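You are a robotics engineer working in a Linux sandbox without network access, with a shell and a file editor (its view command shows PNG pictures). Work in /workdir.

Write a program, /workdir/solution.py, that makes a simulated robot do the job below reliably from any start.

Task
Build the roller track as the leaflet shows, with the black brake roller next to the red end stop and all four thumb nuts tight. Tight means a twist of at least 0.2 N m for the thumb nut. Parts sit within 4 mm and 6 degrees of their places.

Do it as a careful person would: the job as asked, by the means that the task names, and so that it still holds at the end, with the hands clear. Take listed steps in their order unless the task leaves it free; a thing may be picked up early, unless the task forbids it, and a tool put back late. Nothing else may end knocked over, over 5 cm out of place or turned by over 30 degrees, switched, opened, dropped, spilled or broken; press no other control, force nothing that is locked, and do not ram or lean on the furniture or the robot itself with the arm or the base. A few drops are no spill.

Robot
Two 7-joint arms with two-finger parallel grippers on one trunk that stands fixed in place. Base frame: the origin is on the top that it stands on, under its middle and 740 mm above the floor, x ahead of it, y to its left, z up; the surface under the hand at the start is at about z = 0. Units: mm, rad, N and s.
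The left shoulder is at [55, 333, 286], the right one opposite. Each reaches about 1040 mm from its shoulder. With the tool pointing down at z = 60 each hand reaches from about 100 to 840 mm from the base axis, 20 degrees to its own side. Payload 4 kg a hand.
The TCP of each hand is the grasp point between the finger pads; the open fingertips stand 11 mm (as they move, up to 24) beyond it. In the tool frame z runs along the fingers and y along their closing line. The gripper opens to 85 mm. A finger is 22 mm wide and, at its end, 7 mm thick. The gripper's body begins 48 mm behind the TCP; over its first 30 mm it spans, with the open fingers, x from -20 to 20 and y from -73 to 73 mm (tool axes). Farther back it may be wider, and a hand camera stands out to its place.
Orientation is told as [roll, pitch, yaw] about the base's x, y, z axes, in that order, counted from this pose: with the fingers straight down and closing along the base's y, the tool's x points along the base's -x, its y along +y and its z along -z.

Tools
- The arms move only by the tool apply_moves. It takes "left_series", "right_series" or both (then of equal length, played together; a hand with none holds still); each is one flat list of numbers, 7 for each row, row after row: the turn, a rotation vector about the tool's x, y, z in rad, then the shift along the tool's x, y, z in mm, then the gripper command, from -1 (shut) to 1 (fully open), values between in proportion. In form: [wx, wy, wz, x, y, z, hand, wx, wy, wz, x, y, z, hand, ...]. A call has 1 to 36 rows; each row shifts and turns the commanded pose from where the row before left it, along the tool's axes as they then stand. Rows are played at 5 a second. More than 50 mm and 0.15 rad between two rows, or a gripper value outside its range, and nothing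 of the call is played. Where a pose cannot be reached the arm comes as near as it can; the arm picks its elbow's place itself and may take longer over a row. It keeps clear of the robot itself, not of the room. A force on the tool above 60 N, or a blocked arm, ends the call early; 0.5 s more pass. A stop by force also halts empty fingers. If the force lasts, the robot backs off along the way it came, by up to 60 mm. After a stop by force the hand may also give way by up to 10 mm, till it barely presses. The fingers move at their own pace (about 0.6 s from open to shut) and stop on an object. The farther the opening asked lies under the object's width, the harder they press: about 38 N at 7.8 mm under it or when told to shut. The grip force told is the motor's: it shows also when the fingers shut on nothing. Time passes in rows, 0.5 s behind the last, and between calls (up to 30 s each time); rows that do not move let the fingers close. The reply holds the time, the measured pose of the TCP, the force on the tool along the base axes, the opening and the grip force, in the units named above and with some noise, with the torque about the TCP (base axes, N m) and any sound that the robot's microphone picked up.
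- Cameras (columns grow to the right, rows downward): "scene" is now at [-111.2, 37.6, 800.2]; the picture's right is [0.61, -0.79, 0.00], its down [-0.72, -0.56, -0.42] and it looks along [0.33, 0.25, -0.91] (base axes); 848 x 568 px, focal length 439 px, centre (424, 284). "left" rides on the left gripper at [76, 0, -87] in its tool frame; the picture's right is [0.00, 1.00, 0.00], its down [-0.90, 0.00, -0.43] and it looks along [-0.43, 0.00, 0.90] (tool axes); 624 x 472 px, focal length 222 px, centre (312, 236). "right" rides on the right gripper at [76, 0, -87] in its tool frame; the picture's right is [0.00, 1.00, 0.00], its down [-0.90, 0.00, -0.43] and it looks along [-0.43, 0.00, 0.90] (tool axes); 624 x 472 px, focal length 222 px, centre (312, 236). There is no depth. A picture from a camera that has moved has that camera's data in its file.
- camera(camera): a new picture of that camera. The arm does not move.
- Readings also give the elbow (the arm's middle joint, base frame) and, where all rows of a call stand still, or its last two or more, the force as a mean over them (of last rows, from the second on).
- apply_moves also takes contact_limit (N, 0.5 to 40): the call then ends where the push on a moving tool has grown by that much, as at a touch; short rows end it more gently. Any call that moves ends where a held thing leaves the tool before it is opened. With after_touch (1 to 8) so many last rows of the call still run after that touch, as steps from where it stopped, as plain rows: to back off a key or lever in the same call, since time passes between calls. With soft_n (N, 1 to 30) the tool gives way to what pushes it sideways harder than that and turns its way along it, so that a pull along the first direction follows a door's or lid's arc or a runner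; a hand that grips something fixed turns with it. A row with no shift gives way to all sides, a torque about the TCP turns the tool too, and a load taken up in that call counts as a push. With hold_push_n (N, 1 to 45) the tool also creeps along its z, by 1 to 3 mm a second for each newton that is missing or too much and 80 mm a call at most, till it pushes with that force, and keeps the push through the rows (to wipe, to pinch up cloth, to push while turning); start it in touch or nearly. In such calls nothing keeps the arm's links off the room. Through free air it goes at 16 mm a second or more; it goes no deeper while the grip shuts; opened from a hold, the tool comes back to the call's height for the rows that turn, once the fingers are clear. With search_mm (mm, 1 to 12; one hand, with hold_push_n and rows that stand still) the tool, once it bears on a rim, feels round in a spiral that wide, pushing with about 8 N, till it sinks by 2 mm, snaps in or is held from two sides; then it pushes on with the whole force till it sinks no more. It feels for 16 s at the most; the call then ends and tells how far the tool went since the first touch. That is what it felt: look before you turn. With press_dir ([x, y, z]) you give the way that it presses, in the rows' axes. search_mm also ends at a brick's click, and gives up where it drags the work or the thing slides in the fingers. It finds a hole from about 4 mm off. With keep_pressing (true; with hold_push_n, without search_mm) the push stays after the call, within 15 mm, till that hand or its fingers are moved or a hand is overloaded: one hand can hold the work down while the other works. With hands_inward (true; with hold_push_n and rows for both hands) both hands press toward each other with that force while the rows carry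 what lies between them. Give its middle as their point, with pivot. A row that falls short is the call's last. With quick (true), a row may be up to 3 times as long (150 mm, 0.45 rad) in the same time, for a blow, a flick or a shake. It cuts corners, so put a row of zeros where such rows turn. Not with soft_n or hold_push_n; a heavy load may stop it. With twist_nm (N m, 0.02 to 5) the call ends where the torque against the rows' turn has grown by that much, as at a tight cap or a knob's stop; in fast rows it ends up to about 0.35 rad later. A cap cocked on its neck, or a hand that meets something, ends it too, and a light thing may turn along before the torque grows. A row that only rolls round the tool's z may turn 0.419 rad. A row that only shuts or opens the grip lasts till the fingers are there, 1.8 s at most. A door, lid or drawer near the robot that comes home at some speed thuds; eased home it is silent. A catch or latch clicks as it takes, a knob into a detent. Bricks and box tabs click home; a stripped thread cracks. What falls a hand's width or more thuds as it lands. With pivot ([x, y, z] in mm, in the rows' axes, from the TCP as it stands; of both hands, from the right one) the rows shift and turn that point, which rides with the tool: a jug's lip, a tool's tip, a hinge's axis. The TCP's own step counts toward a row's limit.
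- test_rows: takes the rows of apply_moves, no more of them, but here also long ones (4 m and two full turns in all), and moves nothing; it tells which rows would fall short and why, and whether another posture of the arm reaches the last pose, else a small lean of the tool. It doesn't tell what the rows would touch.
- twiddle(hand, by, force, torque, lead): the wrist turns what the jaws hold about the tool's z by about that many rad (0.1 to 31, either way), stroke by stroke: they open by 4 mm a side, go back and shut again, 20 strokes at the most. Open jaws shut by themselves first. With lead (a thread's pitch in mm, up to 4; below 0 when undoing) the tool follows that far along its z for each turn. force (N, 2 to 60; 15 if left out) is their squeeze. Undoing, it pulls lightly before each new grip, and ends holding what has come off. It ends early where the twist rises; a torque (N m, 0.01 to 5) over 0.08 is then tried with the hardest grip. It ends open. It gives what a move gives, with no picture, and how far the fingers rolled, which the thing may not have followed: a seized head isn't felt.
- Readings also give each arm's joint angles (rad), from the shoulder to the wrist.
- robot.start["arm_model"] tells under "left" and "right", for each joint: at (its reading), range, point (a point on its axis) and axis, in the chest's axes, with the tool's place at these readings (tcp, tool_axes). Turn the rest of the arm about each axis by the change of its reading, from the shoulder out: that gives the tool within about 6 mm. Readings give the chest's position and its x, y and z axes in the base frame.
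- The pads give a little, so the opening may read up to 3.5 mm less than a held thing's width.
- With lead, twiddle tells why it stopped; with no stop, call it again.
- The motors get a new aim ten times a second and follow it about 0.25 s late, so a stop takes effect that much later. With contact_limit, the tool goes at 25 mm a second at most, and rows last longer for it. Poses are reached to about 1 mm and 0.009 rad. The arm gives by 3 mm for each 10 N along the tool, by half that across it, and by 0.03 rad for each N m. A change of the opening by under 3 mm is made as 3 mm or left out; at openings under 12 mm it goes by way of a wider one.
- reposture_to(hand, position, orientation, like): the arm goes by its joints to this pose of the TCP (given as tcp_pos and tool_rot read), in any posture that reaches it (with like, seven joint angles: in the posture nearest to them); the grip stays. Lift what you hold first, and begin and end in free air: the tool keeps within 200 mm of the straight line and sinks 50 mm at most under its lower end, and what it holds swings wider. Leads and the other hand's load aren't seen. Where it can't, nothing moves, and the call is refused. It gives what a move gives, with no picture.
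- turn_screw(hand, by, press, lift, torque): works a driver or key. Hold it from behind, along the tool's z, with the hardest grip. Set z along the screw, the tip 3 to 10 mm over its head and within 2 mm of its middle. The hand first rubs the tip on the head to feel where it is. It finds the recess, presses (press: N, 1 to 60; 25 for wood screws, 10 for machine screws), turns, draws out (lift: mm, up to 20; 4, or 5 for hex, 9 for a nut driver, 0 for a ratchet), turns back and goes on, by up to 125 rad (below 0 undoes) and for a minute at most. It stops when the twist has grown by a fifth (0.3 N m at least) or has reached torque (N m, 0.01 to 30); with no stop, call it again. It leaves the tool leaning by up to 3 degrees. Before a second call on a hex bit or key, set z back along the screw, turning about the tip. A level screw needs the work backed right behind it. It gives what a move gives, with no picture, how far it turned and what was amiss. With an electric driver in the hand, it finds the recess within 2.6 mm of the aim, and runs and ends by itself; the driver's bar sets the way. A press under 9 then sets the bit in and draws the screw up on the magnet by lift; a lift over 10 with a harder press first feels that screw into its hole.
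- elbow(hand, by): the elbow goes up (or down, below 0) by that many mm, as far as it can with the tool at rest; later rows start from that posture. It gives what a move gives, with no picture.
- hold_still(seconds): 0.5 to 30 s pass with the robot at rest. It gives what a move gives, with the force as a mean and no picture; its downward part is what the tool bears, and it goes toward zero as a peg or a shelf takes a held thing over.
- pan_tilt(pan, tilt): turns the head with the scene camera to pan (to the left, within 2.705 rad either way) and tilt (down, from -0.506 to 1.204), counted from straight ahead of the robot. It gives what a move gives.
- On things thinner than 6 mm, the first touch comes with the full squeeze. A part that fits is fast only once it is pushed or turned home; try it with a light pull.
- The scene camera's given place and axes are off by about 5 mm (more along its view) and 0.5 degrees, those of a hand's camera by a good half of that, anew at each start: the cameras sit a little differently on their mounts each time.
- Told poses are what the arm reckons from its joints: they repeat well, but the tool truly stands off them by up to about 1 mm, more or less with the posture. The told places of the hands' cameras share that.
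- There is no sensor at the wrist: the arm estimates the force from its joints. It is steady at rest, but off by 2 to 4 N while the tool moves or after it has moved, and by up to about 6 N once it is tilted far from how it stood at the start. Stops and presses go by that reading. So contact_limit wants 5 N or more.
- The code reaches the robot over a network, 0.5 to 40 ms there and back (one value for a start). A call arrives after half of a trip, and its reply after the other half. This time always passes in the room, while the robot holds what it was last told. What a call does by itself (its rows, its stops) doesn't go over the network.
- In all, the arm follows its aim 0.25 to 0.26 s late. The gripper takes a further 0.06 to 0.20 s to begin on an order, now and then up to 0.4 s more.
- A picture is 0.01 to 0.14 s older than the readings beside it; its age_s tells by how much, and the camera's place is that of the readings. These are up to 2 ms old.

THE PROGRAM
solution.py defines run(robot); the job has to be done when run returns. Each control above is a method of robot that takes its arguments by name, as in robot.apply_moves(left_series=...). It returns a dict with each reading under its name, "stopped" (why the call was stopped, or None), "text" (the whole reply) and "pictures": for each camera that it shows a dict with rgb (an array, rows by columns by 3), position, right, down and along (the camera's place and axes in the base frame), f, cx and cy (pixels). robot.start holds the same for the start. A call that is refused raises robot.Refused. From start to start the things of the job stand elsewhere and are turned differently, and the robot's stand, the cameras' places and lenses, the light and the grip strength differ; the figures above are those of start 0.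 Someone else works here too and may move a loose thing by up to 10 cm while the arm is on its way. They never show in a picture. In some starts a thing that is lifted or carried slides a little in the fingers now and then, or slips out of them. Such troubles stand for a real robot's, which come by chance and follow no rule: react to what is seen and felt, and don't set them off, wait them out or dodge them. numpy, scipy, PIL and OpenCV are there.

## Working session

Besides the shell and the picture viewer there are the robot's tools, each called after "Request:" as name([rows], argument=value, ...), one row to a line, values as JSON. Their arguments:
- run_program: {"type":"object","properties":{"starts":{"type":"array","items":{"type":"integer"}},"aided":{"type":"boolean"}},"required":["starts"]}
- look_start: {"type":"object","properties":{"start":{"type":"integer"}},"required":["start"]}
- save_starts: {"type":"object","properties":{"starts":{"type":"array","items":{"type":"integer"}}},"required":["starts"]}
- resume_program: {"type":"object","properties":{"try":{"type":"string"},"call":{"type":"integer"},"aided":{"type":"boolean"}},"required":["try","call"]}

Start 0 reads:
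time_s: 0.0
left_tcp_pos: [206.2, 781.3, 297.4]
left_tool_rot: [0.0, 0.0, 0.0]
left_contact_force: [0.0, 0.0, 0.0]
left_torque: [0.0, 0.0, 0.0]
left_width: 85.3
left_finger_force: 0.0
left_joint angles: [-1.054, 0.412, 0.319, 1.381, -0.129, 1.37, -1.768]
left_elbow: [139.1, 481.0, 670.9]
right_tcp_pos: [376.4, 4.9, 360.1]
right_tool_rot: [0.0, 0.0, 0.0]
right_contact_force: [0.0, 0.0, 0.0]
right_torque: [0.0, 0.0, 0.0]
right_width: 85.3
right_finger_force: 0.1
right_joint angles: [0.852, 0.354, 0.063, 1.251, -0.023, 1.536, 2.351]
right_elbow: [159.9, -223.9, 679.9]
chest position: [0.0, 0.2, 285.9]
chest axes: [[1.0, 0.0, 0.0], [0.0, 1.0, 0.0], [0.0, 0.0, 1.0]]
head pan, tilt: [0.656, 1.141]
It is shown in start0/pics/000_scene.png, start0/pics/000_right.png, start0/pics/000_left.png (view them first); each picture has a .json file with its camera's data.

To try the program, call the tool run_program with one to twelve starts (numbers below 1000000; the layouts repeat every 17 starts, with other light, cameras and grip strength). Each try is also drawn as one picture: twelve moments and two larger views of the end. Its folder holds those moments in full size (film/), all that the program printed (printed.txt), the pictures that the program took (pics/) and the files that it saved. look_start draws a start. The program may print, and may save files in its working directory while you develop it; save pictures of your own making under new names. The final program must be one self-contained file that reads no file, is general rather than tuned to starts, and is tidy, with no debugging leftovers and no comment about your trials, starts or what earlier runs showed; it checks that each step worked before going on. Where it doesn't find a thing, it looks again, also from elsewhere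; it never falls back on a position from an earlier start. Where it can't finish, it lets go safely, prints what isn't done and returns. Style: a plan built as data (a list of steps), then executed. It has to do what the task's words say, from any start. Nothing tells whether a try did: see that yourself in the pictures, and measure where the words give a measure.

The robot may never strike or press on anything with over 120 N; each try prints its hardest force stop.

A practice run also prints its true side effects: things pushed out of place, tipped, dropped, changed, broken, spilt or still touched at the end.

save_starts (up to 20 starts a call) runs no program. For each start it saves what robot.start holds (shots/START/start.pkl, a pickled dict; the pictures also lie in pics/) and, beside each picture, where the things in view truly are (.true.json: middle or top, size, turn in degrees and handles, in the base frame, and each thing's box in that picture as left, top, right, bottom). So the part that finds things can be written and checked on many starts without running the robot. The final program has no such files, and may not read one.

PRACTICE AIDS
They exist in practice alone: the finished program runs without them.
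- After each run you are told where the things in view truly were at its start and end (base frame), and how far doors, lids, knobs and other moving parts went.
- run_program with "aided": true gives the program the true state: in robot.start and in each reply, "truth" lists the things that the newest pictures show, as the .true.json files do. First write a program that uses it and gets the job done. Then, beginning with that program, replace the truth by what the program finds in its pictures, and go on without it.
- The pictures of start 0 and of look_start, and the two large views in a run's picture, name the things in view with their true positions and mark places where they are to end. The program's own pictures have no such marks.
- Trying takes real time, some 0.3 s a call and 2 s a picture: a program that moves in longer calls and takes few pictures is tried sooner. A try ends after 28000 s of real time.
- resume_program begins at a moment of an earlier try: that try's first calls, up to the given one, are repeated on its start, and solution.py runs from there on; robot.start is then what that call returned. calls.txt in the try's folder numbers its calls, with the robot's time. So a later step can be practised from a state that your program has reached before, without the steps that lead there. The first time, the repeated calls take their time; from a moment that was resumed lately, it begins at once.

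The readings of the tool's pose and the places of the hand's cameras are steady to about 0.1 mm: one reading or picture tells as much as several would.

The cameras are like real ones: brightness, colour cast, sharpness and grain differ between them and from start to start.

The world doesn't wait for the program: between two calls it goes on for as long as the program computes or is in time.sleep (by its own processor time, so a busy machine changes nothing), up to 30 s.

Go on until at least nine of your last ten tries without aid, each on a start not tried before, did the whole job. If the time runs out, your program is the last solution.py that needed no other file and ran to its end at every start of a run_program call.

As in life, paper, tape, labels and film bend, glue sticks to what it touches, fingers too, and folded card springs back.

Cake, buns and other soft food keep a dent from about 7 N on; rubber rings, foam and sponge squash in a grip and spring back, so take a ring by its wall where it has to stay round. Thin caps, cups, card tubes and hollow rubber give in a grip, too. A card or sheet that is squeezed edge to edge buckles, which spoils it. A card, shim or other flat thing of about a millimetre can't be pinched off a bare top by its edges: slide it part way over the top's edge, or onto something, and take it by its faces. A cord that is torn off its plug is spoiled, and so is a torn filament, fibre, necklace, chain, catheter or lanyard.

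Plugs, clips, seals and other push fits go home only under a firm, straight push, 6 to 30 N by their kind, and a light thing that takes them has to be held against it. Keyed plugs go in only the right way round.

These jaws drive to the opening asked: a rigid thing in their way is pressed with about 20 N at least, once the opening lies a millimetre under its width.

```bash
cd /workdir; ls -laR . | head -50; cat start0/pics/*.json; nproc; free -g; python3 -V
```

```text
.:
total 16
drwxr-xr-x  4 agent agent 4096 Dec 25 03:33 .
drwxr-xr-x 22 root  root  4096 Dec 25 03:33 ..
drwxr-xr-x  2 agent agent 4096 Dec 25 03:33 pics
drwxr-xr-x  3 agent agent 4096 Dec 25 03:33 start0

./pics:
total 8
drwxr-xr-x 2 agent agent 4096 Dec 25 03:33 .
drwxr-xr-x 4 agent agent 4096 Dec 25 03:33 ..

./start0:
total 12
drwxr-xr-x 3 agent agent 4096 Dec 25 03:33 .
drwxr-xr-x 4 agent agent 4096 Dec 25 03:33 ..
drwxr-xr-x 2 agent agent 4096 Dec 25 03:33 pics

./start0/pics:
total 1584
drwxr-xr-x 2 agent agent   4096 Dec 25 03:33 .
drwxr-xr-x 3 agent agent   4096 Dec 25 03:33 ..
-rw-r--r-- 1 agent agent    191 Jan  1  1970 000_left.json
-rw-r--r-- 1 agent agent 426494 Jan  1  1970 000_left.png
-rw-r--r-- 1 agent agent    190 Jan  1  1970 000_right.json
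-rw-r--r-- 1 agent agent 433048 Jan  1  1970 000_right.png
-rw-r--r-- 1 agent agent    195 Jan  1  1970 000_scene.json
-rw-r--r-- 1 agent agent 733537 Jan  1  1970 000_scene.png
{"position": [129.8, 781.7, 384.0], "right": [-0.0005, 1.0, 0.0009], "down": [0.9023, 0.0001, 0.4311], "along": [0.4311, 0.001, -0.9023], "f": 221.6, "cx": 312.0, "cy": 236.0, "age_s": 0.036}{"position": [299.2, 5.4, 446.6], "right": [-0.0012, 1.0, 0.0013], "down": [0.9021, 0.0005, 0.4315], "along": [0.4315, 0.0018, -0.9021], "f": 221.6, "cx": 312.0, "cy": 236.0, "age_s": 0.021}{"position": [-111.2, 37.6, 800.2], "right": [0.6108, -0.7918, 0.0], "down": [-0.7199, -0.5553, -0.4163], "along": [0.3297, 0.2543, -0.9092], "f": 438.6, "cx": 424.0, "cy": 284.0, "age_s": 0.034}2
               total        used        free      shared  buff/cache   available
Mem:               3           0           3           0           0           3
Swap:              0           0           0
Python 3.13.15
```

View /workdir/start0/pics/000_scene.png

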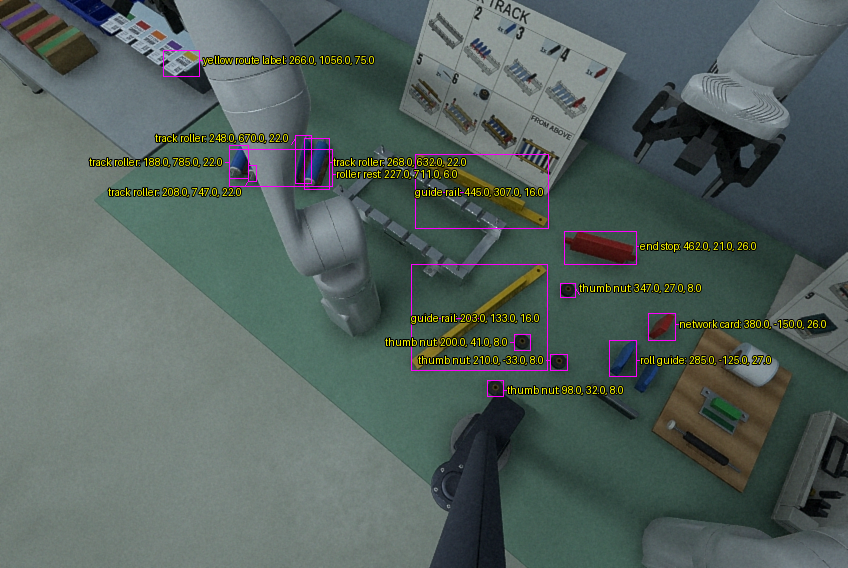

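View /workdir/start0/pics/000_right.png

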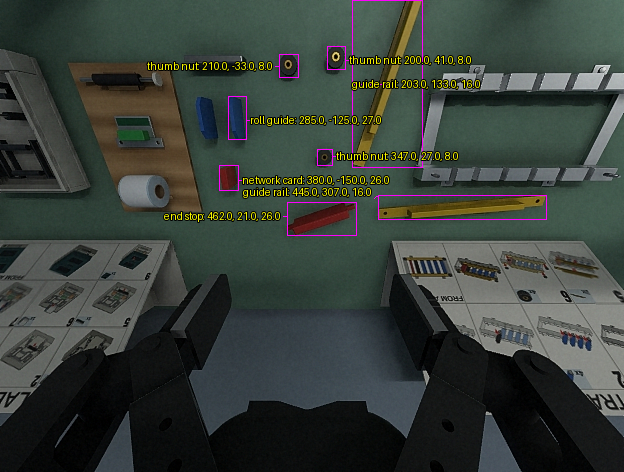

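View /workdir/start0/pics/000_left.png

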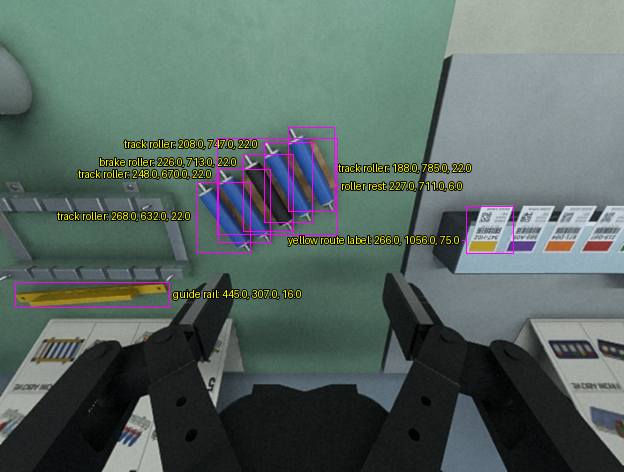

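Request:
save_starts(starts=[0,1,2,3,4,5,6,7,8,9,10,11,12,13,14,15,16])

```text
shots/0: start.pkl, pics/000_scene.true.json, pics/000_right.true.json, pics/000_left.true.json
shots/1: start.pkl, pics/000_scene.true.json, pics/000_right.true.json, pics/000_left.true.json
shots/2: start.pkl, pics/000_scene.true.json, pics/000_right.true.json, pics/000_left.true.json
shots/3: start.pkl, pics/000_scene.true.json, pics/000_right.true.json, pics/000_left.true.json
shots/4: start.pkl, pics/000_scene.true.json, pics/000_right.true.json, pics/000_left.true.json
shots/5: start.pkl, pics/000_scene.true.json, pics/000_right.true.json, pics/000_left.true.json
shots/6: start.pkl, pics/000_scene.true.json, pics/000_right.true.json, pics/000_left.true.json
shots/7: start.pkl, pics/000_scene.true.json, pics/000_right.true.json, pics/000_left.true.json
shots/8: start.pkl, pics/000_scene.true.json, pics/000_right.true.json, pics/000_left.true.json
shots/9: start.pkl, pics/000_scene.true.json, pics/000_right.true.json, pics/000_left.true.json
shots/10: start.pkl, pics/000_scene.true.json, pics/000_right.true.json, pics/000_left.true.json
shots/11: start.pkl, pics/000_scene.true.json, pics/000_right.true.json, pics/000_left.true.json
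shots/12: start.pkl, pics/000_scene.true.json, pics/000_right.true.json, pics/000_left.true.json
shots/13: start.pkl, pics/000_scene.true.json, pics/000_right.true.json, pics/000_left.true.json
shots/14: start.pkl, pics/000_scene.true.json, pics/000_right.true.json, pics/000_left.true.json
shots/15: start.pkl, pics/000_scene.true.json, pics/000_right.true.json, pics/000_left.true.json
shots/16: start.pkl, pics/000_scene.true.json, pics/000_right.true.json, pics/000_left.true.json
```

```bash
cd /workdir; ls -la shots/0 shots/0/pics; for c in scene right left; do echo $c; cat shots/0/pics/000_$c.true.json; echo; done; python3 -c "
import pickle
s=pickle.load(open('shots/0/start.pkl','rb'))
for k,v in s.items():
    if k=='pictures':
        for c,p in v.items(): print(c,{a:(b if a!='rgb' else b.shape) for a,b in p.items()})
    else: print(k,repr(v))
"; python3 -c "import cv2,scipy,numpy;print(cv2.__version__,scipy.__version__,numpy.__version__)"; pip list 2>/dev/null
```

```text
shots/0:
total 3156
drwxr-xr-x  3 agent agent    4096 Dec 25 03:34 .
drwxr-xr-x 19 agent agent    4096 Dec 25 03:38 ..
drwxr-xr-x  2 agent agent    4096 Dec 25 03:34 pics
-rw-r--r--  1 agent agent 3216842 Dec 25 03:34 start.pkl

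shots/0/pics:
total 1636
drwxr-xr-x 2 agent agent   4096 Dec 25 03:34 .
drwxr-xr-x 3 agent agent   4096 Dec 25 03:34 ..
-rw-r--r-- 1 agent agent    191 Jan  1  1970 000_left.json
-rw-r--r-- 1 agent agent 440176 Jan  1  1970 000_left.png
-rw-r--r-- 1 agent agent   2452 Jan  1  1970 000_left.true.json
-rw-r--r-- 1 agent agent    190 Jan  1  1970 000_right.json
-rw-r--r-- 1 agent agent 440549 Jan  1  1970 000_right.png
-rw-r--r-- 1 agent agent   2446 Jan  1  1970 000_right.true.json
-rw-r--r-- 1 agent agent    195 Jan  1  1970 000_scene.json
-rw-r--r-- 1 agent agent 757220 Jan  1  1970 000_scene.png
-rw-r--r-- 1 agent agent   2654 Jan  1  1970 000_scene.true.json
scene
{"time_s": 0.0, "things": [{"name": "track roller", "centre": [188.0, 785.0, 22.0], "size": [28.0, 28.0, 144.0], "yaw": 118.0, "tilt": 90, "foot_top_z": [5.0, 38.0], "box": [229, 145, 248, 178]}, {"name": "track roller", "centre": [208.0, 747.0, 22.0], "size": [28.0, 28.0, 144.0], "yaw": 118.0, "tilt": 90, "foot_top_z": [5.0, 38.0], "box": [248, 165, 256, 181]}, {"name": "track roller", "centre": [248.0, 670.0, 22.0], "size": [28.0, 28.0, 144.0], "yaw": 118.0, "tilt": 90, "foot_top_z": [5.0, 38.0], "box": [295, 135, 311, 183]}, {"name": "track roller", "centre": [268.0, 632.0, 22.0], "size": [28.0, 28.0, 144.0], "yaw": 118.0, "tilt": 90, "foot_top_z": [5.0, 38.0], "box": [304, 138, 329, 189]}, {"name": "brake roller", "centre": [226.0, 713.0, 22.0], "size": [28.0, 28.0, 144.0], "yaw": 118.0, "tilt": 90, "foot_top_z": [5.0, 38.0]}, {"name": "end stop", "centre": [462.0, 21.0, 26.0], "size": [16.0, 144.0, 52.0], "yaw": -160.0, "tilt": 0, "foot_top_z": [0.0, 52.0], "box": [564, 231, 636, 264]}, {"name": "guide rail", "centre": [445.0, 307.0, 16.0], "size": [330.0, 21.0, 32.0], "yaw": 95.0, "tilt": 0, "foot_top_z":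 [0.0, 32.0], "box": [415, 154, 548, 228]}, {"name": "guide rail", "centre": [203.0, 133.0, 16.0], "size": [330.0, 21.0, 32.0], "yaw": -15.0, "tilt": 0, "foot_top_z": [0.0, 32.0], "box": [411, 264, 547, 370]}, {"name": "thumb nut", "centre": [210.0, -33.0, 8.0], "size": [27.0, 27.0, 16.0], "yaw": 0.0, "tilt": 0, "foot_top_z": [0.0, 16.0], "box": [550, 354, 567, 370]}, {"name": "thumb nut", "centre": [98.0, 32.0, 8.0], "size": [27.0, 27.0, 16.0], "yaw": 36.0, "tilt": 0, "foot_top_z": [0.0, 16.0], "box": [487, 380, 503, 396]}, {"name": "thumb nut", "centre": [200.0, 41.0, 8.0], "size": [27.0, 27.0, 16.0], "yaw": -43.0, "tilt": 0, "foot_top_z": [0.0, 16.0], "box": [514, 334, 530, 350]}, {"name": "thumb nut", "centre": [347.0, 27.0, 8.0], "size": [27.0, 27.0, 16.0], "yaw": 11.0, "tilt": 0, "foot_top_z": [0.0, 16.0], "box": [560, 283, 575, 297]}, {"name": "roller rest", "centre": [227.0, 711.0, 6.0], "size": [216.0, 90.0, 12.0], "yaw": -62.0, "tilt": 0, "foot_top_z": [0.0, 12.0], "box": [229, 149, 332, 186]}, {"name": "yellow route label", "centre": [266.0, 1056.0, 75.0], "size": [46.0, 78.0, 0.0], "yaw": -90.0, "tilt": 0, "foot_top_z": [75.0, 76.0], "box": [163, 50, 199, 76]}, {"name": "network card", "centre": [380.0, -150.0, 26.0], "size": [12.0, 36.0, 52.0], "yaw": -90.0, "tilt": 0, "foot_top_z": [0.0, 52.0], "box": [648, 313, 675, 340]}, {"name": "roll guide", "centre": [285.0, -125.0, 27.0], "size": [16.0, 60.0, 54.0], "yaw": -90.0, "tilt": 0, "foot_top_z": [0.0, 54.0], "box": [609, 340, 636, 376]}]}
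right
{"time_s": 0.0, "things": [{"name": "track roller", "centre": [188.0, 785.0, 22.0], "size": [28.0, 28.0, 144.0], "yaw": 118.0, "tilt": 90, "foot_top_z": [5.0, 38.0]}, {"name": "track roller", "centre": [208.0, 747.0, 22.0], "size": [28.0, 28.0, 144.0], "yaw": 118.0, "tilt": 90, "foot_top_z": [5.0, 38.0]}, {"name": "track roller", "centre": [248.0, 670.0, 22.0], "size": [28.0, 28.0, 144.0], "yaw": 118.0, "tilt": 90, "foot_top_z": [5.0, 38.0]}, {"name": "track roller", "centre": [268.0, 632.0, 22.0], "size": [28.0, 28.0, 144.0], "yaw": 118.0, "tilt": 90, "foot_top_z": [5.0, 38.0]}, {"name": "brake roller", "centre": [226.0, 713.0, 22.0], "size": [28.0, 28.0, 144.0], "yaw": 118.0, "tilt": 90, "foot_top_z": [5.0, 38.0]}, {"name": "end stop", "centre": [462.0, 21.0, 26.0], "size": [16.0, 144.0, 52.0], "yaw": -160.0, "tilt": 0, "foot_top_z": [0.0, 52.0], "box": [287, 202, 356, 235]}, {"name": "guide rail", "centre": [445.0, 307.0, 16.0], "size": [330.0, 21.0, 32.0], "yaw": 95.0, "tilt": 0, "foot_top_z": [0.0, 32.0], "box": [378, 195, 546, 219]}, {"name": "guide rail", "centre": [203.0, 133.0, 16.0], "size": [330.0, 21.0, 32.0], "yaw": -15.0, "tilt": 0, "foot_top_z": [0.0, 32.0], "box": [352, 0, 422, 167]}, {"name": "thumb nut", "centre": [210.0, -33.0, 8.0], "size": [27.0, 27.0, 16.0], "yaw": 0.0, "tilt": 0, "foot_top_z": [0.0, 16.0], "box": [279, 54, 298, 77]}, {"name": "thumb nut", "centre": [98.0, 32.0, 8.0], "size": [27.0, 27.0, 16.0], "yaw": 36.0, "tilt": 0, "foot_top_z": [0.0, 16.0]}, {"name": "thumb nut", "centre": [200.0, 41.0, 8.0], "size": [27.0, 27.0, 16.0], "yaw": -43.0, "tilt": 0, "foot_top_z": [0.0, 16.0], "box": [327, 46, 345, 69]}, {"name": "thumb nut", "centre": [347.0, 27.0, 8.0], "size": [27.0, 27.0, 16.0], "yaw": 11.0, "tilt": 0, "foot_top_z": [0.0, 16.0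], "box": [317, 149, 332, 165]}, {"name": "roller rest", "centre": [227.0, 711.0, 6.0], "size": [216.0, 90.0, 12.0], "yaw": -62.0, "tilt": 0, "foot_top_z": [0.0, 12.0]}, {"name": "yellow route label", "centre": [266.0, 1056.0, 75.0], "size": [46.0, 78.0, 0.0], "yaw": -90.0, "tilt": 0, "foot_top_z": [75.0, 76.0]}, {"name": "network card", "centre": [380.0, -150.0, 26.0], "size": [12.0, 36.0, 52.0], "yaw": -90.0, "tilt": 0, "foot_top_z": [0.0, 52.0], "box": [219, 165, 238, 190]}, {"name": "roll guide", "centre": [285.0, -125.0, 27.0], "size": [16.0, 60.0, 54.0], "yaw": -90.0, "tilt": 0, "foot_top_z": [0.0, 54.0], "box": [228, 96, 246, 139]}]}
left
{"time_s": 0.0, "things": [{"name": "track roller", "centre": [188.0, 785.0, 22.0], "size": [28.0, 28.0, 144.0], "yaw": 118.0, "tilt": 90, "foot_top_z": [5.0, 38.0], "box": [288, 127, 334, 211]}, {"name": "track roller", "centre": [208.0, 747.0, 22.0], "size": [28.0, 28.0, 144.0], "yaw": 118.0, "tilt": 90, "foot_top_z": [5.0, 38.0], "box": [264, 142, 312, 222]}, {"name": "track roller", "centre": [248.0, 670.0, 22.0], "size": [28.0, 28.0, 144.0], "yaw": 118.0, "tilt": 90, "foot_top_z": [5.0, 38.0], "box": [218, 169, 270, 242]}, {"name": "track roller", "centre": [268.0, 632.0, 22.0], "size": [28.0, 28.0, 144.0], "yaw": 118.0, "tilt": 90, "foot_top_z": [5.0, 38.0], "box": [197, 182, 250, 252]}, {"name": "brake roller", "centre": [226.0, 713.0, 22.0], "size": [28.0, 28.0, 144.0], "yaw": 118.0, "tilt": 90, "foot_top_z": [5.0, 38.0], "box": [243, 154, 293, 231]}, {"name": "end stop", "centre": [462.0, 21.0, 26.0], "size": [16.0, 144.0, 52.0], "yaw": -160.0, "tilt": 0, "foot_top_z": [0.0, 52.0]}, {"name": "guide rail", "centre": [445.0, 307.0, 16.0], "size": [330.0, 21.0, 32.0], "yaw": 95.0, "tilt": 0, "foot_top_z": [0.0, 32.0], "box":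 [15, 282, 169, 307]}, {"name": "guide rail", "centre": [203.0, 133.0, 16.0], "size": [330.0, 21.0, 32.0], "yaw": -15.0, "tilt": 0, "foot_top_z": [0.0, 32.0]}, {"name": "thumb nut", "centre": [210.0, -33.0, 8.0], "size": [27.0, 27.0, 16.0], "yaw": 0.0, "tilt": 0, "foot_top_z": [0.0, 16.0]}, {"name": "thumb nut", "centre": [98.0, 32.0, 8.0], "size": [27.0, 27.0, 16.0], "yaw": 36.0, "tilt": 0, "foot_top_z": [0.0, 16.0]}, {"name": "thumb nut", "centre": [200.0, 41.0, 8.0], "size": [27.0, 27.0, 16.0], "yaw": -43.0, "tilt": 0, "foot_top_z": [0.0, 16.0]}, {"name": "thumb nut", "centre": [347.0, 27.0, 8.0], "size": [27.0, 27.0, 16.0], "yaw": 11.0, "tilt": 0, "foot_top_z": [0.0, 16.0]}, {"name": "roller rest", "centre": [227.0, 711.0, 6.0], "size": [216.0, 90.0, 12.0], "yaw": -62.0, "tilt": 0, "foot_top_z": [0.0, 12.0], "box": [217, 138, 337, 234]}, {"name": "yellow route label", "centre": [266.0, 1056.0, 75.0], "size": [46.0, 78.0, 0.0], "yaw": -90.0, "tilt": 0, "foot_top_z": [75.0, 76.0], "box": [466, 206, 513, 253]}, {"name": "network card", "centre": [380.0, -150.0, 26.0], "size": [12.0, 36.0, 52.0], "yaw": -90.0, "tilt": 0, "foot_top_z": [0.0, 52.0]}, {"name": "roll guide", "centre": [285.0, -125.0, 27.0], "size": [16.0, 60.0, 54.0], "yaw": -90.0, "tilt": 0, "foot_top_z": [0.0, 54.0]}]}
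stopped None
text 'time_s: 0.0\nleft_tcp_pos: [206.2, 781.3, 297.4]\nleft_tool_rot: [0.0, 0.0, 0.0]\nleft_contact_force: [0.0, 0.0, 0.0]\nleft_torque: [0.0, 0.0, 0.0]\nleft_width: 85.3\nleft_finger_force: 0.0\nleft_joint angles: [-1.054, 0.412, 0.319, 1.381, -0.129, 1.37, -1.768]\nleft_elbow: [139.1, 481.0, 670.9]\nright_tcp_pos: [376.4, 4.9, 360.1]\nright_tool_rot: [0.0, 0.0, 0.0]\nright_contact_force: [0.0, 0.0, 0.0]\nright_torque: [0.0, 0.0, 0.0]\nright_width: 85.3\nright_finger_force: 0.1\nright_joint angles: [0.852, 0.354, 0.063, 1.251, -0.023, 1.536, 2.351]\nright_elbow: [159.9, -223.9, 679.9]\nchest position: [0.0, 0.2, 285.9]\nchest axes: [[1.0, 0.0, 0.0], [0.0, 1.0, 0.0], [0.0, 0.0, 1.0]]\nhead pan, tilt: [0.656, 1.141]'
time_s 0.0
left_tcp_pos [206.2, 781.3, 297.4]
left_tool_rot [0.0, 0.0, 0.0]
left_contact_force [0.0, 0.0, 0.0]
left_torque [0.0, 0.0, 0.0]
left_width 85.3
left_finger_force 0.0
left_joint angles [-1.054, 0.412, 0.319, 1.381, -0.129, 1.37, -1.768]
left_elbow [139.1, 481.0, 670.9]
right_tcp_pos [376.4, 4.9, 360.1]
right_tool_rot [0.0, 0.0, 0.0]
right_contact_force [0.0, 0.0, 0.0]
right_torque [0.0, 0.0, 0.0]
right_width 85.3
right_finger_force 0.1
right_joint angles [0.852, 0.354, 0.063, 1.251, -0.023, 1.536, 2.351]
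right_elbow [159.9, -223.9, 679.9]
chest position [0.0, 0.2, 285.9]
chest axes [[1.0, 0.0, 0.0], [0.0, 1.0, 0.0], [0.0, 0.0, 1.0]]
head pan, tilt [0.656, 1.141]
scene {'position': array([-111.2,   37.6,  800.2]), 'right': array([ 0.6108, -0.7918,  0.    ]), 'down': array([-0.7199, -0.5553, -0.4163]), 'along': array([ 0.3297,  0.2543, -0.9092]), 'f': 438.6, 'cx': 424.0, 'cy': 284.0, 'age_s': 0.034, 'rgb': (568, 848, 3)}
right {'position': array([299.2,   5.4, 446.6]), 'right': array([-0.0012,  1.    ,  0.0013]), 'down': array([9.021e-01, 5.000e-04, 4.315e-01]), 'along': array([ 0.4315,  0.0018, -0.9021]), 'f': 221.6, 'cx': 312.0, 'cy': 236.0, 'age_s': 0.021, 'rgb': (472, 624, 3)}
left {'position': array([129.8, 781.7, 384. ]), 'right': array([-5.e-04,  1.e+00,  9.e-04]), 'down': array([9.023e-01, 1.000e-04, 4.311e-01]), 'along': array([ 0.4311,  0.001 , -0.9023]), 'f': 221.6, 'cx': 312.0, 'cy': 236.0, 'age_s': 0.036, 'rgb': (472, 624, 3)}
arm_model {'left': {'at': [-1.05348, 0.41155, 0.31905, 1.38108, -0.12828, 1.36921, -1.76819], 'range': [[-3.05433, 3.05433], [-2.19911, 2.19911], [-3.05433, 3.05433], [0.03491, 2.53073], [-3.05433, 3.05433], [-2.04204, 2.04204], [-3.05433, 3.05433]], 'point': [[60.0, 330.0, -128.3], [55.3, 332.7, 0.0], [91.4, 408.9, 192.9], [139.2, 480.7, 384.9], [185.4, 679.5, 342.4], [206.0, 781.3, 321.2], [206.1, 781.3, 153.7]], 'axis': [[0.0, 0.0, -1.0], [-0.8691, 0.4946, 0.0], [0.1978, 0.3476, 0.9165], [-0.9675, 0.2197, 0.1255], [0.1923, 0.9607, -0.2001], [-0.9806, 0.1963, 0.0001], [-0.0001, 0.0002, -1.0]], 'slides': [False, False, False, False, False, False, False], 'tcp': [206.1, 781.3, 11.7], 'tool_axes': [[-1.0, 0.0001, 0.0001], [0.0001, 1.0, 0.0002], [-0.0001, 0.0002, -1.0]]}, 'right': {'at': [0.85224, 0.35378, 0.06353, 1.25175, -0.02217, 1.53606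, 2.35026], 'range': [[-3.05433, 3.05433], [-2.19911, 2.19911], [-3.05433, 3.05433], [0.03491, 2.53073], [-3.05433, 3.05433], [-2.04204, 2.04204], [-3.05433, 3.05433]], 'point': [[60.0, -330.0, -128.3], [64.0, -333.5, 0.0], [116.8, -282.9, 197.4], [160.3, -223.6, 394.6], [302.1, -70.8, 387.4], [376.3, 4.6, 383.8], [376.3, 4.8, 216.4]], 'axis': [[0.0, 0.0, 1.0], [-0.7527, 0.6583, 0.0], [-0.228, -0.2607, -0.9381], [-0.712, 0.7019, -0.022], [-0.7022, -0.7112, 0.0339], [-0.7116, 0.7026, 0.0001], [-0.0005, -0.0006, 1.0]], 'slides': [False, False, False, False, False, False, False], 'tcp': [376.4, 4.9, 74.3], 'tool_axes': [[-1.0, -0.0005, -0.0005], [-0.0005, 1.0, 0.0006], [0.0005, 0.0006, -1.0]]}}
4.12.0 1.16.1 2.3.5
```

```bash
cd /workdir; mkdir -p v; cat > mont.py <<'E'
import sys,cv2,numpy as np
def mont(files,out,cols,scale=1.0,labels=None):
    ims=[]
    for i,f in enumerate(files):
        im=cv2.imread(f) if isinstance(f,str) else f.copy()
        if scale!=1: im=cv2.resize(im,None,fx=scale,fy=scale,interpolation=cv2.INTER_AREA if scale<1 else cv2.INTER_CUBIC)
        l=labels[i] if labels else (f[-28:] if isinstance(f,str) else str(i))
        cv2.putText(im,l,(4,16),0,0.5,(0,255,255),1)
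        ims.append(im)
    h=max(i.shape[0] for i in ims);w=max(i.shape[1] for i in ims)
    rows=(len(ims)+cols-1)//cols
    M=np.zeros((h*rows,w*cols,3),np.uint8)
    for k,im in enumerate(ims):
        M[k//cols*h:k//cols*h+im.shape[0],k%cols*w:k%cols*w+im.shape[1]]=im
    cv2.imwrite(out,M)
if __name__=='__main__':
    mont(sys.argv[4:],sys.argv[1],int(sys.argv[2]),float(sys.argv[3]))
E
python3 mont.py v/a.png 2 1 shots/{1,2,3,4,5,6}/pics/000_scene.png
python3 mont.py v/b.png 2 1 shots/{7,8,9,10,11,12}/pics/000_scene.png
python3 mont.py v/c.png 2 1 shots/{13,14,15,16}/pics/000_scene.png
python3 - <<'E'
import json,pickle
for s in range(17):
    st=pickle.load(open(f'shots/{s}/start.pkl','rb'))
    print('==',s,st['left_tcp_pos'],st['right_tcp_pos'],st['left_tool_rot'],st['chest position'],st['head pan, tilt'],st['pictures']['scene']['f'],st['pictures']['left']['f'],st['pictures']['right']['f'])
    T=json.load(open(f'shots/{s}/pics/000_scene.true.json'))['things']
    print('; '.join(f"{t['name']} {[int(c) for c in t['centre']]} {t['yaw']:.0f}" + ('' if s==0 else '') for t in T))
E
```

```text
== 0 [206.2, 781.3, 297.4] [376.4, 4.9, 360.1] [0.0, 0.0, 0.0] [0.0, 0.2, 285.9] [0.656, 1.141] 438.6 221.6 221.6
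track roller [188, 785, 22] 118; track roller [208, 747, 22] 118; track roller [248, 670, 22] 118; track roller [268, 632, 22] 118; brake roller [226, 713, 22] 118; end stop [462, 21, 26] -160; guide rail [445, 307, 16] 95; guide rail [203, 133, 16] -15; thumb nut [210, -33, 8] 0; thumb nut [98, 32, 8] 36; thumb nut [200, 41, 8] -43; thumb nut [347, 27, 8] 11; roller rest [227, 711, 6] -62; yellow route label [266, 1056, 75] -90; network card [380, -150, 26] -90; roll guide [285, -125, 27] -90
== 1 [459.2, 19.9, 370.2] [424.9, -415.8, 364.1] [0.0, 0.002, 0.0] [0.1, 0.0, 285.8] [-0.141, 1.098] 356.0 221.6 221.6
track roller [196, 293, 22] 128; track roller [222, 259, 22] 128; track roller [275, 191, 22] 128; track roller [301, 157, 22] 128; brake roller [245, 229, 22] 128; end stop [390, -455, 26] -90; guide rail [340, -345, 16] 0; guide rail [360, -405, 16] 5; thumb nut [281, -558, 8] -59; thumb nut [271, -484, 8] 89; thumb nut [224, -503, 8] -28; leaflet [581, -93, 133] -99; network card [380, -650, 26] -90; roll guide [285, -625, 27] -90
== 2 [361.2, 561.8, 370.8] [375.5, 18.0, 319.9] [0.0, 0.0, 0.0] [0.0, 0.0, 285.8] [0.614, 1.175] 429.4 221.6 221.6
track roller [286, 671, 22] 116; track roller [305, 633, 22] 116; track roller [342, 555, 22] 116; track roller [361, 516, 22] 116; brake roller [321, 599, 22] 116; end stop [430, -91, 26] -87; guide rail [328, 53, 16] 4; guide rail [340, 3, 16] 0; thumb nut [32, 107, 8] -178; thumb nut [98, -152, 8] -50; thumb nut [305, -68, 8] 62; thumb nut [224, -142, 8] -173; roller rest [322, 596, 6] -64; roll guide [285, -225, 27] -90; network card [380, -250, 26] -90; leaflet [576, 383, 133] -86
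== 3 [420.3, 345.3, 362.8] [369.0, -69.4, 352.8] [-0.002, -0.002, 0.002] [-0.1, -0.0, 285.9] [0.223, 1.201] 393.6 221.6 221.6
track roller [415, 470, 22] 85; track roller [411, 427, 22] 85; track roller [403, 341, 22] 85; track roller [399, 299, 22] 85; brake roller [407, 390, 22] 85; end stop [447, -269, 26] -79; guide rail [430, 21, 16] 86; guide rail [189, -197, 16] -176; thumb nut [156, -314, 8] -166; thumb nut [150, -375, 8] -51; thumb nut [315, -262, 8] 99; thumb nut [422, -330, 8] -145; roller rest [407, 387, 6] -95; leaflet [592, 33, 133] -97
== 4 [168.0, 663.1, 311.9] [371.5, 58.7, 341.0] [0.0, 0.0, 0.0] [-0.0, -0.2, 285.6] [0.658, 1.016] 405.0 221.6 221.6
track roller [383, 825, 22] 75; track roller [372, 784, 22] 75; track roller [350, 701, 22] 75; track roller [339, 659, 22] 75; brake roller [362, 747, 22] 75; end stop [425, 29, 26] -71; guide rail [299, 215, 16] 175; guide rail [353, 132, 16] -176; thumb nut [87, 140, 8] -157; thumb nut [143, 128, 8] 90; thumb nut [239, 21, 8] 146; thumb nut [297, 15, 8] 113; network card [380, -100, 26] -90; roll guide [285, -75, 27] -90; roller rest [362, 745, 6] -105; roll guide [285, -125, 27] -90
== 5 [62.1, 675.8, 311.0] [375.0, 23.8, 333.0] [0.0, 0.0, 0.0] [0.1, 0.2, 286.1] [0.641, 1.201] 335.9 221.6 221.6
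track roller [143, 811, 22] 127; track roller [169, 776, 22] 127; track roller [221, 707, 22] 127; track roller [247, 673, 22] 127; brake roller [192, 746, 22] 127; end stop [338, 37, 26] -172; guide rail [328, 205, 16] -1; guide rail [307, 152, 16] -1; thumb nut [98, 63, 8] -175; thumb nut [168, 86, 8] -2; thumb nut [286, 53, 8] 86; thumb nut [288, 5, 8] 83; network card [330, -100, 26] -90; roller rest [193, 744, 6] -53; roll guide [235, -75, 27] -90; roll guide [235, -125, 27] -90
== 6 [64.4, 801.2, 282.2] [375.8, 21.3, 310.4] [0.0, 0.0, 0.0] [-0.0, -0.1, 285.8] [0.511, 1.021] 338.0 221.6 221.6
track roller [241, 901, 22] 81; track roller [234, 859, 22] 81; track roller [220, 774, 22] 81; track roller [213, 731, 22] 81; brake roller [228, 822, 22] 81; end stop [384, 103, 26] 79; guide rail [408, 255, 16] 0; guide rail [438, 205, 16] -2; thumb nut [74, 159, 8] 175; thumb nut [185, 48, 8] 174; thumb nut [131, 236, 8] 111; thumb nut [244, 84, 8] 75; network card [380, -50, 26] -90; roll guide [285, -25, 27] -90; roll guide [285, -75, 27] -90; roller rest [227, 819, 6] -99
== 7 [370.6, 469.4, 339.8] [375.6, 21.1, 296.6] [0.0, 0.0, 0.0] [0.0, -0.2, 285.9] [0.248, 1.166] 436.9 221.6 221.6
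track roller [284, 596, 22] 92; track roller [285, 553, 22] 92; track roller [288, 467, 22] 92; track roller [289, 424, 22] 92; brake roller [286, 515, 22] 92; end stop [558, -95, 26] -76; guide rail [281, -41, 16] 1; guide rail [247, -95, 16] -4; thumb nut [129, -149, 8] 2; thumb nut [132, -249, 8] 163; thumb nut [368, -198, 8] 29; thumb nut [294, -201, 8] 23; leaflet [564, 217, 133] -77; roller rest [287, 512, 6] -88; roll guide [285, -325, 27] -90
== 8 [341.1, 526.2, 370.3] [372.4, 51.7, 346.3] [0.0, 0.0, 0.0] [0.0, 0.0, 285.7] [0.456, 1.126] 386.2 221.6 221.6
track roller [187, 692, 22] 114; track roller [205, 653, 22] 114; track roller [240, 574, 22] 114; track roller [258, 535, 22] 114; brake roller [220, 618, 22] 114; end stop [437, -86, 26] 124; guide rail [241, 51, 16] 2; guide rail [335, 4, 16] 1; thumb nut [185, -51, 8] 153; thumb nut [108, -159, 8] 177; thumb nut [291, -52, 8] -5; thumb nut [283, -147, 8] 90; roller rest [221, 616, 6] -66; leaflet [573, 303, 133] -93; roll guide [285, -225, 27] -90; network card [380, -250, 26] -90
== 9 [500.8, 448.1, 273.2] [454.5, -70.7, 261.4] [0.0, 0.0, 0.002] [0.0, 0.1, 286.0] [0.075, 1.199] 372.3 221.6 221.6
track roller [176, 461, 22] 108; track roller [190, 420, 22] 108; track roller [216, 338, 22] 108; track roller [230, 297, 22] 108; brake roller [201, 384, 22] 108; end stop [416, -238, 26] -95; guide rail [101, -152, 16] 178; guide rail [340, -197, 16] 0; thumb nut [147, -256, 8] 91; thumb nut [288, -331, 8] 54; thumb nut [282, -253, 8] 60; thumb nut [500, -306, 8] -158; leaflet [547, 77, 133] -77; roller rest [202, 382, 6] -72; yellow route label [266, 756, 75] -90
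== 10 [467.6, 470.2, 310.4] [375.6, -23.9, 292.8] [0.002, 0.0, 0.0] [0.0, -0.1, 285.9] [0.225, 1.169] 369.8 221.6 221.6
track roller [342, 493, 22] 65; track roller [324, 454, 22] 65; track roller [287, 376, 22] 65; track roller [269, 337, 22] 65; brake roller [308, 420, 22] 65; end stop [396, -285, 26] -56; guide rail [340, -145, 16] 0; guide rail [340, -197, 16] 0; thumb nut [124, -137, 8] 79; thumb nut [162, -331, 8] 64; thumb nut [254, -263, 8] 118; thumb nut [472, -405, 8] -88; leaflet [560, 98, 133] -91; roller rest [307, 417, 6] -115; yellow route label [266, 756, 75] -90
== 11 [420.7, 479.6, 318.3] [375.7, -18.3, 352.4] [0.0, -0.002, -0.002] [-0.0, -0.1, 286.0] [0.084, 1.065] 338.2 221.6 221.6
track roller [382, 505, 22] 80; track roller [375, 463, 22] 80; track roller [360, 378, 22] 80; track roller [353, 336, 22] 80; brake roller [368, 426, 22] 80; end stop [393, -277, 26] -87; guide rail [345, -145, 16] -5; guide rail [379, -211, 16] 2; thumb nut [63, -101, 8] -158; thumb nut [71, -208, 8] -167; thumb nut [157, -234, 8] 103; thumb nut [185, -290, 8] -103; roller rest [368, 423, 6] -100; yellow route label [266, 756, 75] -90; leaflet [592, 201, 133] -88; purple route label [266, 817, 75] -90
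== 12 [62.1, 676.7, 350.7] [375.5, 20.6, 295.7] [0.002, 0.0, 0.0] [0.1, -0.2, 285.9] [0.935, 1.021] 390.7 221.6 221.6
track roller [262, 946, 22] 110; track roller [277, 906, 22] 110; track roller [307, 825, 22] 110; track roller [321, 785, 22] 110; brake roller [290, 871, 22] 110; end stop [407, 172, 26] 156; guide rail [438, 514, 16] -96; guide rail [383, 312, 16] 0; thumb nut [40, 183, 8] 7; thumb nut [191, 99, 8] -12; thumb nut [200, 194, 8] 81; thumb nut [247, 257, 8] 62; network card [380, 0, 26] -90; roll guide [285, 25, 27] -90; roll guide [285, -25, 27] -90; narrow label roll [405, -155, 37] 0
== 13 [468.0, 275.9, 319.7] [450.2, -93.8, 285.3] [0.0, 0.0, 0.002] [0.3, 0.0, 286.1] [0.075, 1.168] 411.9 221.6 221.6
track roller [296, 423, 22] 99; track roller [303, 380, 22] 99; track roller [317, 295, 22] 99; track roller [324, 253, 22] 99; brake roller [309, 343, 22] 99; end stop [410, -323, 26] -91; guide rail [217, -187, 16] -4; guide rail [351, -252, 16] -2; thumb nut [12, -216, 8] -61; thumb nut [145, -283, 8] 163; thumb nut [161, -351, 8] 99; thumb nut [265, -345, 8] 106; leaflet [559, 61, 133] -89; roller rest [310, 340, 6] -81
== 14 [458.8, -33.1, 370.4] [439.4, -611.3, 287.7] [0.0, 0.0, 0.002] [-0.1, 0.1, 285.8] [0.033, 1.019] 351.5 221.6 221.6
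track roller [117, 216, 22] 102; track roller [126, 174, 22] 102; track roller [144, 90, 22] 102; track roller [153, 48, 22] 102; brake roller [133, 138, 22] 102; end stop [653, -329, 26] -40; guide rail [339, -387, 16] 28; guide rail [521, -323, 16] 45; thumb nut [566, -449, 8] 157; thumb nut [401, -558, 8] 169; thumb nut [499, -440, 8] 15; thumb nut [680, -424, 8] -176; leaflet [523, 67, 133] -45; peel bar [601, -594, 14] -45; roll guide [643, -523, 27] -45; roll guide [679, -559, 27] -45
== 15 [454.6, -70.4, 370.4] [413.4, -445.8, 325.3] [0.0, 0.0, 0.0] [-0.0, 0.0, 285.6] [-0.096, 1.045] 383.5 221.6 221.6
track roller [107, 209, 22] 136; track roller [138, 179, 22] 136; track roller [200, 119, 22] 136; track roller [231, 89, 22] 136; brake roller [165, 153, 22] 136; end stop [733, -306, 26] -6; guide rail [370, -397, 16] -140; guide rail [565, -322, 16] 45; thumb nut [347, -503, 8] -36; thumb nut [523, -599, 8] 96; thumb nut [525, -467, 8] 140; thumb nut [649, -364, 8] -166; leaflet [515, 77, 133] -45; roll guide [643, -523, 27] -45; peel bar [601, -594, 14] -45; roll guide [679, -559, 27] -45
== 16 [420.3, 186.7, 357.0] [426.1, -173.3, 323.3] [0.0, 0.0, 0.002] [0.0, 0.2, 285.9] [-0.148, 1.019] 405.0 221.6 221.6
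track roller [440, 378, 22] 70; track roller [425, 338, 22] 70; track roller [396, 257, 22] 70; track roller [381, 217, 22] 70; brake roller [412, 303, 22] 70; end stop [542, -380, 26] -85; guide rail [302, -225, 16] -174; guide rail [387, -293, 16] -1; thumb nut [158, -363, 8] -101; thumb nut [207, -460, 8] 120; thumb nut [213, -396, 8] 89; thumb nut [388, -413, 8] 38; leaflet [611, -45, 133] -89; roller rest [411, 300, 6] -110
```

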